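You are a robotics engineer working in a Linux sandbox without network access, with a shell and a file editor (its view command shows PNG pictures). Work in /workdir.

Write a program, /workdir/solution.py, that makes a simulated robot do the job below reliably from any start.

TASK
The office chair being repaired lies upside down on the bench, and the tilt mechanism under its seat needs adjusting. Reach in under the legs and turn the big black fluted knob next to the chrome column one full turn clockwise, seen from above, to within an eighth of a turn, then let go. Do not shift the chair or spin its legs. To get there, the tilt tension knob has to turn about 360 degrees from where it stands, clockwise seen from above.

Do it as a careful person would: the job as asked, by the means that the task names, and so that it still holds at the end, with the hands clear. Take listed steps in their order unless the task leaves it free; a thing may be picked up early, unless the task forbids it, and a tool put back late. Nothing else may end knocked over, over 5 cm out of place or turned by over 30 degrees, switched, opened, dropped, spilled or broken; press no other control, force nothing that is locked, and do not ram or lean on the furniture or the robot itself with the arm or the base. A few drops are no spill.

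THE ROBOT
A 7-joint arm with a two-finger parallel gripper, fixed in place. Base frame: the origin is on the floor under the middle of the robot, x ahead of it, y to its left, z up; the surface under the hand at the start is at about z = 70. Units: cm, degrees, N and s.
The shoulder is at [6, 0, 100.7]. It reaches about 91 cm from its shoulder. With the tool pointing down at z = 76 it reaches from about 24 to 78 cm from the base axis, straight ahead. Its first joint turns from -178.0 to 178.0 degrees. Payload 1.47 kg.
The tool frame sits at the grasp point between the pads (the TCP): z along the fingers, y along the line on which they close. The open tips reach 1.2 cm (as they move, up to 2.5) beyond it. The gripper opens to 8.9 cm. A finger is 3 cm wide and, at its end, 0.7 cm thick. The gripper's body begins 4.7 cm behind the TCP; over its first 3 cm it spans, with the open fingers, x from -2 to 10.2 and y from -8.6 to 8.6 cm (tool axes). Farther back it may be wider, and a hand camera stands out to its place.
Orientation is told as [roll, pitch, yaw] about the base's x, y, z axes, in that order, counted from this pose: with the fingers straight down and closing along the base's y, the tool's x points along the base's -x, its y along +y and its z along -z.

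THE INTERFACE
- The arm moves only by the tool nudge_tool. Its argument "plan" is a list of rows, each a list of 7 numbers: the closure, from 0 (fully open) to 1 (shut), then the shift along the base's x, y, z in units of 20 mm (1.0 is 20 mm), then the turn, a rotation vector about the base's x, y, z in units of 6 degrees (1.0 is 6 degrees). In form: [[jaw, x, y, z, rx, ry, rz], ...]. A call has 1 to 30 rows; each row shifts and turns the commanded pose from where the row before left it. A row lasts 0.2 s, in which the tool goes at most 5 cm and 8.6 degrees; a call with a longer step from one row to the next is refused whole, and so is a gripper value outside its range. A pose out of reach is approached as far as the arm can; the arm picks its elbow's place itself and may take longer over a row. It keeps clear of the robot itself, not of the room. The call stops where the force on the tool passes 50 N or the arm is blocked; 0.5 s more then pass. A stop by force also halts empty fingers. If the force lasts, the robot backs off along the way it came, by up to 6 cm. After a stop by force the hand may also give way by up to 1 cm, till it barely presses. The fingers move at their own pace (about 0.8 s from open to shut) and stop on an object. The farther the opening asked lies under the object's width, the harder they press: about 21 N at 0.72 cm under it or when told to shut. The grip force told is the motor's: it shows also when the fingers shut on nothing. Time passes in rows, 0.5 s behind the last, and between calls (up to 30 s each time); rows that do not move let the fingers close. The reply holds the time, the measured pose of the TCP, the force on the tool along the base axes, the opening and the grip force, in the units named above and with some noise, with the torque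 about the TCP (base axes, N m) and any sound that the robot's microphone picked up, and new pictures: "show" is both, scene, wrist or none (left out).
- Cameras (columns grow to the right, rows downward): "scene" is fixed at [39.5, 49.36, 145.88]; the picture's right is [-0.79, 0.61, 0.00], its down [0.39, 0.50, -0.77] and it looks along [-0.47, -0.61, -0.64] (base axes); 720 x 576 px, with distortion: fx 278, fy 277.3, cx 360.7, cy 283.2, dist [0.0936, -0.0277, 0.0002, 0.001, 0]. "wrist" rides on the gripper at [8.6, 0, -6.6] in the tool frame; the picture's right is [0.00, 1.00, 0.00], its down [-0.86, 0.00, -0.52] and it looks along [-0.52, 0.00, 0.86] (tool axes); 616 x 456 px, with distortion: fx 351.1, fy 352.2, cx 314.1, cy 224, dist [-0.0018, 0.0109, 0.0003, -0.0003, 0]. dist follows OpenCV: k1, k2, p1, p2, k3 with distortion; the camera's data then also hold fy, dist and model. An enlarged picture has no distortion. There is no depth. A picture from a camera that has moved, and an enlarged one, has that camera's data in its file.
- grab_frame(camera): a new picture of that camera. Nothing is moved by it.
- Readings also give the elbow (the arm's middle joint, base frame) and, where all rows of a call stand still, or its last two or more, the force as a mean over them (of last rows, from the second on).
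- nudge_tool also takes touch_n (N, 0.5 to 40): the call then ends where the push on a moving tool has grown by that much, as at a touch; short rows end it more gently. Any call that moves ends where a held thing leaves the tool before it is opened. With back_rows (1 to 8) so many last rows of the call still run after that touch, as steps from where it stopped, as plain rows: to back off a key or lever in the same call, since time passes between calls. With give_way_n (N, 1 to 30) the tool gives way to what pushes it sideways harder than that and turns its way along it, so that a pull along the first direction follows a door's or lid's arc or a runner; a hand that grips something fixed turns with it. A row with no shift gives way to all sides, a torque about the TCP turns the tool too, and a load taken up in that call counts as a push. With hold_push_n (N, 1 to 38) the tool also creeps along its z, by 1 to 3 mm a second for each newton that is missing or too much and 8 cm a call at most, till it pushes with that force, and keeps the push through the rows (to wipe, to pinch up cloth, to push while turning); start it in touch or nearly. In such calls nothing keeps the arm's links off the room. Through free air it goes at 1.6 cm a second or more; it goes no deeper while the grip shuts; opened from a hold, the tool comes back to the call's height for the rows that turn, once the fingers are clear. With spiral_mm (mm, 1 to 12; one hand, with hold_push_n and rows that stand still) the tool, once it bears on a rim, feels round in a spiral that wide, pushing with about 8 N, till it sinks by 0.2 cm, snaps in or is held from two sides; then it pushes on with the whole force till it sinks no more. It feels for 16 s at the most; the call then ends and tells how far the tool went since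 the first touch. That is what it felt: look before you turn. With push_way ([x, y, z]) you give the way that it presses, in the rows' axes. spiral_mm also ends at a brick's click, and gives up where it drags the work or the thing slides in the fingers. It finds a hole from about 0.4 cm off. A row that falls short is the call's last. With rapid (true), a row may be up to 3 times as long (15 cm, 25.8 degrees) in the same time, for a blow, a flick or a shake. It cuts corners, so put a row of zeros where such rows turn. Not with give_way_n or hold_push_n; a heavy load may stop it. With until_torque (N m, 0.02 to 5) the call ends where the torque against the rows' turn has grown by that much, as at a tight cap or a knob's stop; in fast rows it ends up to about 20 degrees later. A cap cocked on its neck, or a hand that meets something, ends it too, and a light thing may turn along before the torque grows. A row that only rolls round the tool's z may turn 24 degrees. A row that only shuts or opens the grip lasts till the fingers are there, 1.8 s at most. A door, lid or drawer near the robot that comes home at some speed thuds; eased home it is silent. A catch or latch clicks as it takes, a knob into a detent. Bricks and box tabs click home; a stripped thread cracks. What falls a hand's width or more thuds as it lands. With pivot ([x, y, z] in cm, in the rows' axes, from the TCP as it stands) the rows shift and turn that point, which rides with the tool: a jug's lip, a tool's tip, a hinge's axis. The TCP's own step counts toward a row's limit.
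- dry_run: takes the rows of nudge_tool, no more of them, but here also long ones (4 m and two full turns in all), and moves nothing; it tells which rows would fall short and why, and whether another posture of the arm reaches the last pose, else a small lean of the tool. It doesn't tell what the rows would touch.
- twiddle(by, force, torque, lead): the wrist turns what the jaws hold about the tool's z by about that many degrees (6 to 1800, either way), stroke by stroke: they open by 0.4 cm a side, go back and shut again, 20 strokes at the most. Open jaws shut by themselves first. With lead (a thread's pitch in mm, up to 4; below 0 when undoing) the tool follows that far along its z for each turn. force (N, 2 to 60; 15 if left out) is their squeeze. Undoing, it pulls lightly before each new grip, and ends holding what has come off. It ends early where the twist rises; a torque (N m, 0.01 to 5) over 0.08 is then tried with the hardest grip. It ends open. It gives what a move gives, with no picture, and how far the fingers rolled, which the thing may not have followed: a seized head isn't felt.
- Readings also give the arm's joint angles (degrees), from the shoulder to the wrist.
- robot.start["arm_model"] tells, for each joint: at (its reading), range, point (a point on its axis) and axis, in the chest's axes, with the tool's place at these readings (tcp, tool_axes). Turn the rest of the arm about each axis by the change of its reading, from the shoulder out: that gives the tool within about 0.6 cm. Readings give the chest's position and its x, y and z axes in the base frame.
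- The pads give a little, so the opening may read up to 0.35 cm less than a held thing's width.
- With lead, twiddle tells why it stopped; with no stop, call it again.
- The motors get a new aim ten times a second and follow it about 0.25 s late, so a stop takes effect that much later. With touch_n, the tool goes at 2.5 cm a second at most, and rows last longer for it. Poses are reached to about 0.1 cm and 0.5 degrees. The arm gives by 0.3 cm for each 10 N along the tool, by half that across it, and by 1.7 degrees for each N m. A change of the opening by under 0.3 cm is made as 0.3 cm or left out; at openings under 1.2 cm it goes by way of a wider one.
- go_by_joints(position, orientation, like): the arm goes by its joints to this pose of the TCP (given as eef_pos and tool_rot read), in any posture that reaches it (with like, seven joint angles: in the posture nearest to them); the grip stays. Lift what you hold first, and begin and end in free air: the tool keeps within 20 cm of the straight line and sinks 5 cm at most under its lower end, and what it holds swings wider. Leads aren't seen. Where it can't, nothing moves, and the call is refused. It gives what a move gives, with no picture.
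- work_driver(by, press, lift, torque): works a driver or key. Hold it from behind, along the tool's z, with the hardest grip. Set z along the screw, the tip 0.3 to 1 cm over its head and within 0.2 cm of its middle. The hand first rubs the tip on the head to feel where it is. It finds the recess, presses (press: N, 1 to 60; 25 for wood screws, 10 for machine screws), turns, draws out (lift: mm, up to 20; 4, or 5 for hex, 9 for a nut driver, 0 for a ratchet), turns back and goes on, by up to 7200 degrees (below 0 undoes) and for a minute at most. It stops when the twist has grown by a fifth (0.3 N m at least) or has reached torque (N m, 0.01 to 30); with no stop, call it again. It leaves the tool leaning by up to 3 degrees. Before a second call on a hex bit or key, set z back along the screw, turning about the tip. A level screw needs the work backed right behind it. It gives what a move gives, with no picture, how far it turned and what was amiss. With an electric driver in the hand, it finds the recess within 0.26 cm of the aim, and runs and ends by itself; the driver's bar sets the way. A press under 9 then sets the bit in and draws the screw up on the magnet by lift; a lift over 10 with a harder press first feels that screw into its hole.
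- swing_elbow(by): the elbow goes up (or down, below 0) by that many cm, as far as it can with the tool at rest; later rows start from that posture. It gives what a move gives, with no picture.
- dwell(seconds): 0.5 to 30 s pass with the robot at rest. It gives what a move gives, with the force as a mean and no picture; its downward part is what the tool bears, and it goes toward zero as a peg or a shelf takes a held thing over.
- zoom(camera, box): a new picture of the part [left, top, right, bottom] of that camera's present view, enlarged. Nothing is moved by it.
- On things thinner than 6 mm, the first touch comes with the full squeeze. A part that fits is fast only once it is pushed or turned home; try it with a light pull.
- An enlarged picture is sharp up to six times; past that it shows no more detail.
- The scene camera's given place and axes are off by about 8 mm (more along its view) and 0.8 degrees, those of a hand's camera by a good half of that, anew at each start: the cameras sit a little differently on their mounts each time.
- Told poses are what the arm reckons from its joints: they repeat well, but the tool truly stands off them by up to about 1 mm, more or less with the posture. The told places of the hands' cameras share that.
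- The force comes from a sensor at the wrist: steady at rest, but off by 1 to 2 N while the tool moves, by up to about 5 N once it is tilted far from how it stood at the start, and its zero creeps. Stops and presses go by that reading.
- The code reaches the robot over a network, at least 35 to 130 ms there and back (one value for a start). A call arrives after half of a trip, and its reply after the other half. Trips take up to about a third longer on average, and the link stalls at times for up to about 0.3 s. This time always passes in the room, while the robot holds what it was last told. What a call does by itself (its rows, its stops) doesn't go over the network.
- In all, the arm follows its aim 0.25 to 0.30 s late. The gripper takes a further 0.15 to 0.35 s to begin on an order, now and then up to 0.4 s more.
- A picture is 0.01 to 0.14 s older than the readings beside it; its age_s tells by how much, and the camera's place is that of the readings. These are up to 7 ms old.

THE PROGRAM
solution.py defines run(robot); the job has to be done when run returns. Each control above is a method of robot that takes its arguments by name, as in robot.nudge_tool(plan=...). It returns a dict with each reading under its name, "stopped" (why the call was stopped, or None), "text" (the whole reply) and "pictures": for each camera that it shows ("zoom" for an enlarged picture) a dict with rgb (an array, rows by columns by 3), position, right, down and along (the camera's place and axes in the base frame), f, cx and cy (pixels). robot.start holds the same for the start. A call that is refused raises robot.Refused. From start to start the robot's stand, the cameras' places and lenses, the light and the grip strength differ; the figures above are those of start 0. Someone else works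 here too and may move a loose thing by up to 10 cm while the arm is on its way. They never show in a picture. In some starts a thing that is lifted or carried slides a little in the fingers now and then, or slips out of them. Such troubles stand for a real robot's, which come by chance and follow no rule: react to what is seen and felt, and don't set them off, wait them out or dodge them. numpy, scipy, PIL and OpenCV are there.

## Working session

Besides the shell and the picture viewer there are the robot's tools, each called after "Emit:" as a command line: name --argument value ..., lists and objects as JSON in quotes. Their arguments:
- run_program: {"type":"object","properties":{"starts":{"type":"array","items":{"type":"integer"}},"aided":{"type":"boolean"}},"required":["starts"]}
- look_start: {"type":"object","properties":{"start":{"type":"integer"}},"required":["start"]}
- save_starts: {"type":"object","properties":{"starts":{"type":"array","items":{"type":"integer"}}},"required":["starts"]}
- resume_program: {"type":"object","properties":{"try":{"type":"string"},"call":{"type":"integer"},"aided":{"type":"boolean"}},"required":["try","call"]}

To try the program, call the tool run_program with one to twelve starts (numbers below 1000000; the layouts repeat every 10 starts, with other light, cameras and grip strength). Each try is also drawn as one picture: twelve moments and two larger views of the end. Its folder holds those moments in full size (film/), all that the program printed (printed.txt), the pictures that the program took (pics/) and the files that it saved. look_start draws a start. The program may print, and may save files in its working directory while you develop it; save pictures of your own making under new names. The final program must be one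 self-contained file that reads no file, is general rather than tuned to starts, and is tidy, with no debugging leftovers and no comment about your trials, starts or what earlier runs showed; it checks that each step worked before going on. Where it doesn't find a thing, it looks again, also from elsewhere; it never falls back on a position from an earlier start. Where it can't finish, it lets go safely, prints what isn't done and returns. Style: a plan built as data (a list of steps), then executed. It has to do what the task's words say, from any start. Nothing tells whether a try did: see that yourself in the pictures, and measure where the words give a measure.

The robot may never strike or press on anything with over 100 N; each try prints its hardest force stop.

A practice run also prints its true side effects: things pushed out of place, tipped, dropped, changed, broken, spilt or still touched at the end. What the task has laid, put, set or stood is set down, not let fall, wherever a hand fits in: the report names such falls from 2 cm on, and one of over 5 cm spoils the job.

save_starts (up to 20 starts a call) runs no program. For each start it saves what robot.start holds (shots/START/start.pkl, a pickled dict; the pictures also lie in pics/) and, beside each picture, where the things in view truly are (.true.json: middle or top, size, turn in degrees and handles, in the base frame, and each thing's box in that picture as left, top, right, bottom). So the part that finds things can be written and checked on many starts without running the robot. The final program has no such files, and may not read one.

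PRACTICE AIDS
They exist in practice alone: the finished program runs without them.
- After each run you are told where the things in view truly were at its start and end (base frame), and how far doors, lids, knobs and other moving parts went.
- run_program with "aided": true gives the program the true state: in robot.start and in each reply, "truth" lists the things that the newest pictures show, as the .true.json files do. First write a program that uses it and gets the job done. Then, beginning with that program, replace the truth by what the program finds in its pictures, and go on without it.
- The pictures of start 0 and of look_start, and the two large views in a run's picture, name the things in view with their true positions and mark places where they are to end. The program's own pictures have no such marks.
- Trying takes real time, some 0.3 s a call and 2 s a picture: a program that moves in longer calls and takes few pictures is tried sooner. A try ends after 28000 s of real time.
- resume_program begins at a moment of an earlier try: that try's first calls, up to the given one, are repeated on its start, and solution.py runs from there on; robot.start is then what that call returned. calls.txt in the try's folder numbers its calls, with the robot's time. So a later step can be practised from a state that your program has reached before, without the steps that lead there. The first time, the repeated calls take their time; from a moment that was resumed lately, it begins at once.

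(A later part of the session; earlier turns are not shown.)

View /workdir/runs/011_start13123/film.png

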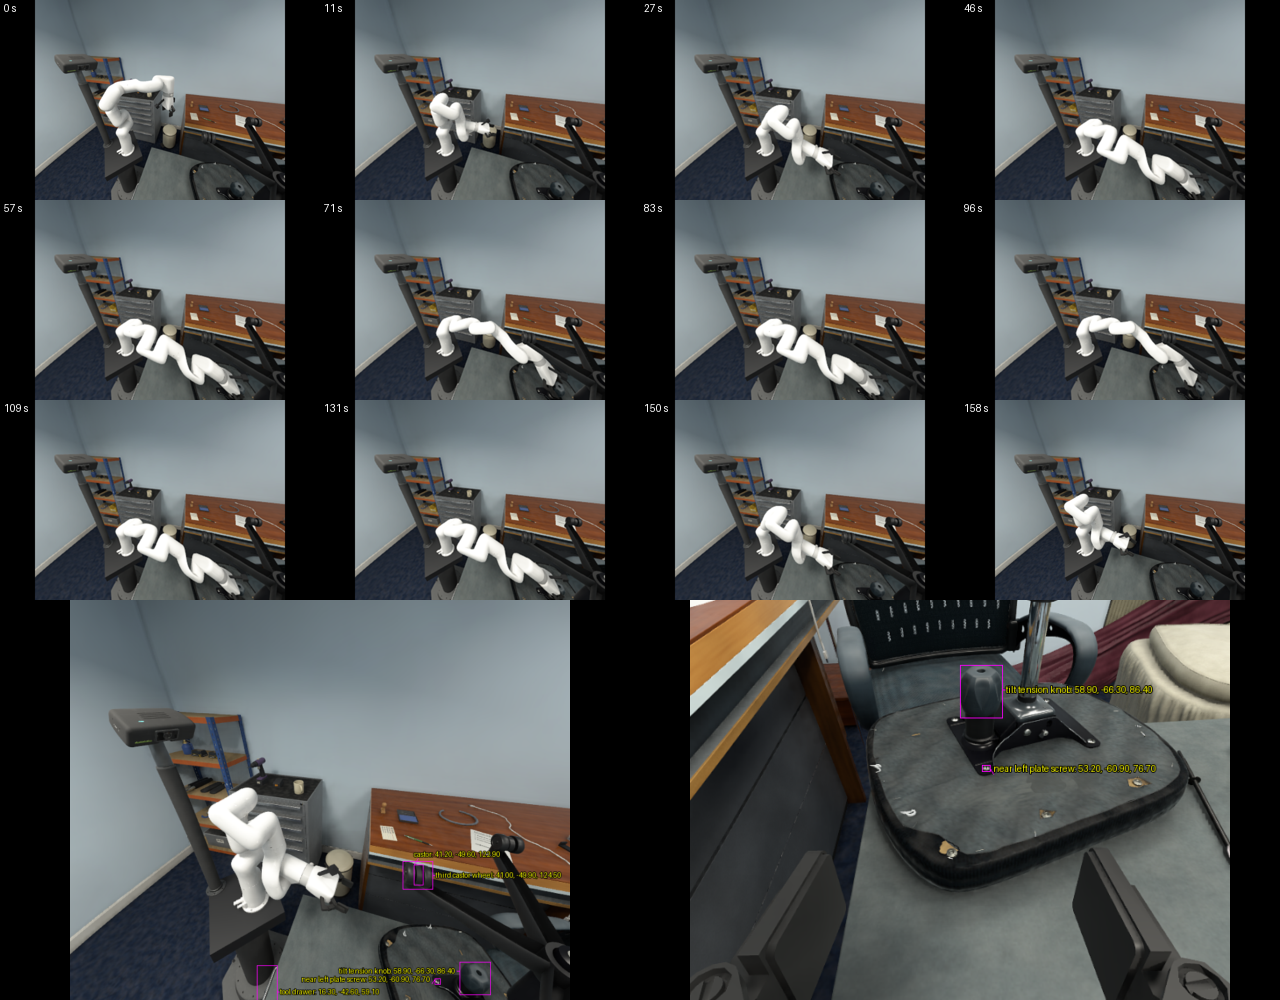

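```bash
cd /workdir && for d in runs/010_* runs/011_*; do echo "$d: $(cat $d/printed.txt | tr '\n' '|')"; done; cmp solution.py dev/main.py && echo same
```

```text
runs/010_start100: Done: the knob has turned 356 of 360 degrees clockwise.|
runs/010_start101: Done: the knob has turned 356 of 360 degrees clockwise.|
runs/010_start102: Done: the knob has turned 355 of 360 degrees clockwise.|
runs/010_start103: Done: the knob has turned 360 of 360 degrees clockwise.|
runs/010_start104: Done: the knob has turned 355 of 360 degrees clockwise.|
runs/010_start105: Done: the knob has turned 360 of 360 degrees clockwise.|
runs/010_start106: Done: the knob has turned 359 of 360 degrees clockwise.|
runs/010_start107: Done: the knob has turned 358 of 360 degrees clockwise.|
runs/010_start108: Done: the knob has turned 354 of 360 degrees clockwise.|
runs/010_start109: Done: the knob has turned 357 of 360 degrees clockwise.|
runs/010_start110: Done: the knob has turned 359 of 360 degrees clockwise.|
runs/010_start111: Done: the knob has turned 361 of 360 degrees clockwise.|
runs/011_start10120: Done: the knob has turned 361 of 360 degrees clockwise.|
runs/011_start11121: Done: the knob has turned 359 of 360 degrees clockwise.|
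runs/011_start12122: Done: the knob has turned 356 of 360 degrees clockwise.|
runs/011_start13123: Done: the knob has turned 360 of 360 degrees clockwise.|
runs/011_start2112: Done: the knob has turned 360 of 360 degrees clockwise.|
runs/011_start3113: Done: the knob has turned 360 of 360 degrees clockwise.|
runs/011_start4114: Done: the knob has turned 360 of 360 degrees clockwise.|
runs/011_start5115: Done: the knob has turned 359 of 360 degrees clockwise.|
runs/011_start6116: Done: the knob has turned 359 of 360 degrees clockwise.|
runs/011_start7117: Done: the knob has turned 355 of 360 degrees clockwise.|
runs/011_start8118: Done: the knob has turned 355 of 360 degrees clockwise.|
runs/011_start9119: Done: the knob has turned 355 of 360 degrees clockwise.|
same
```

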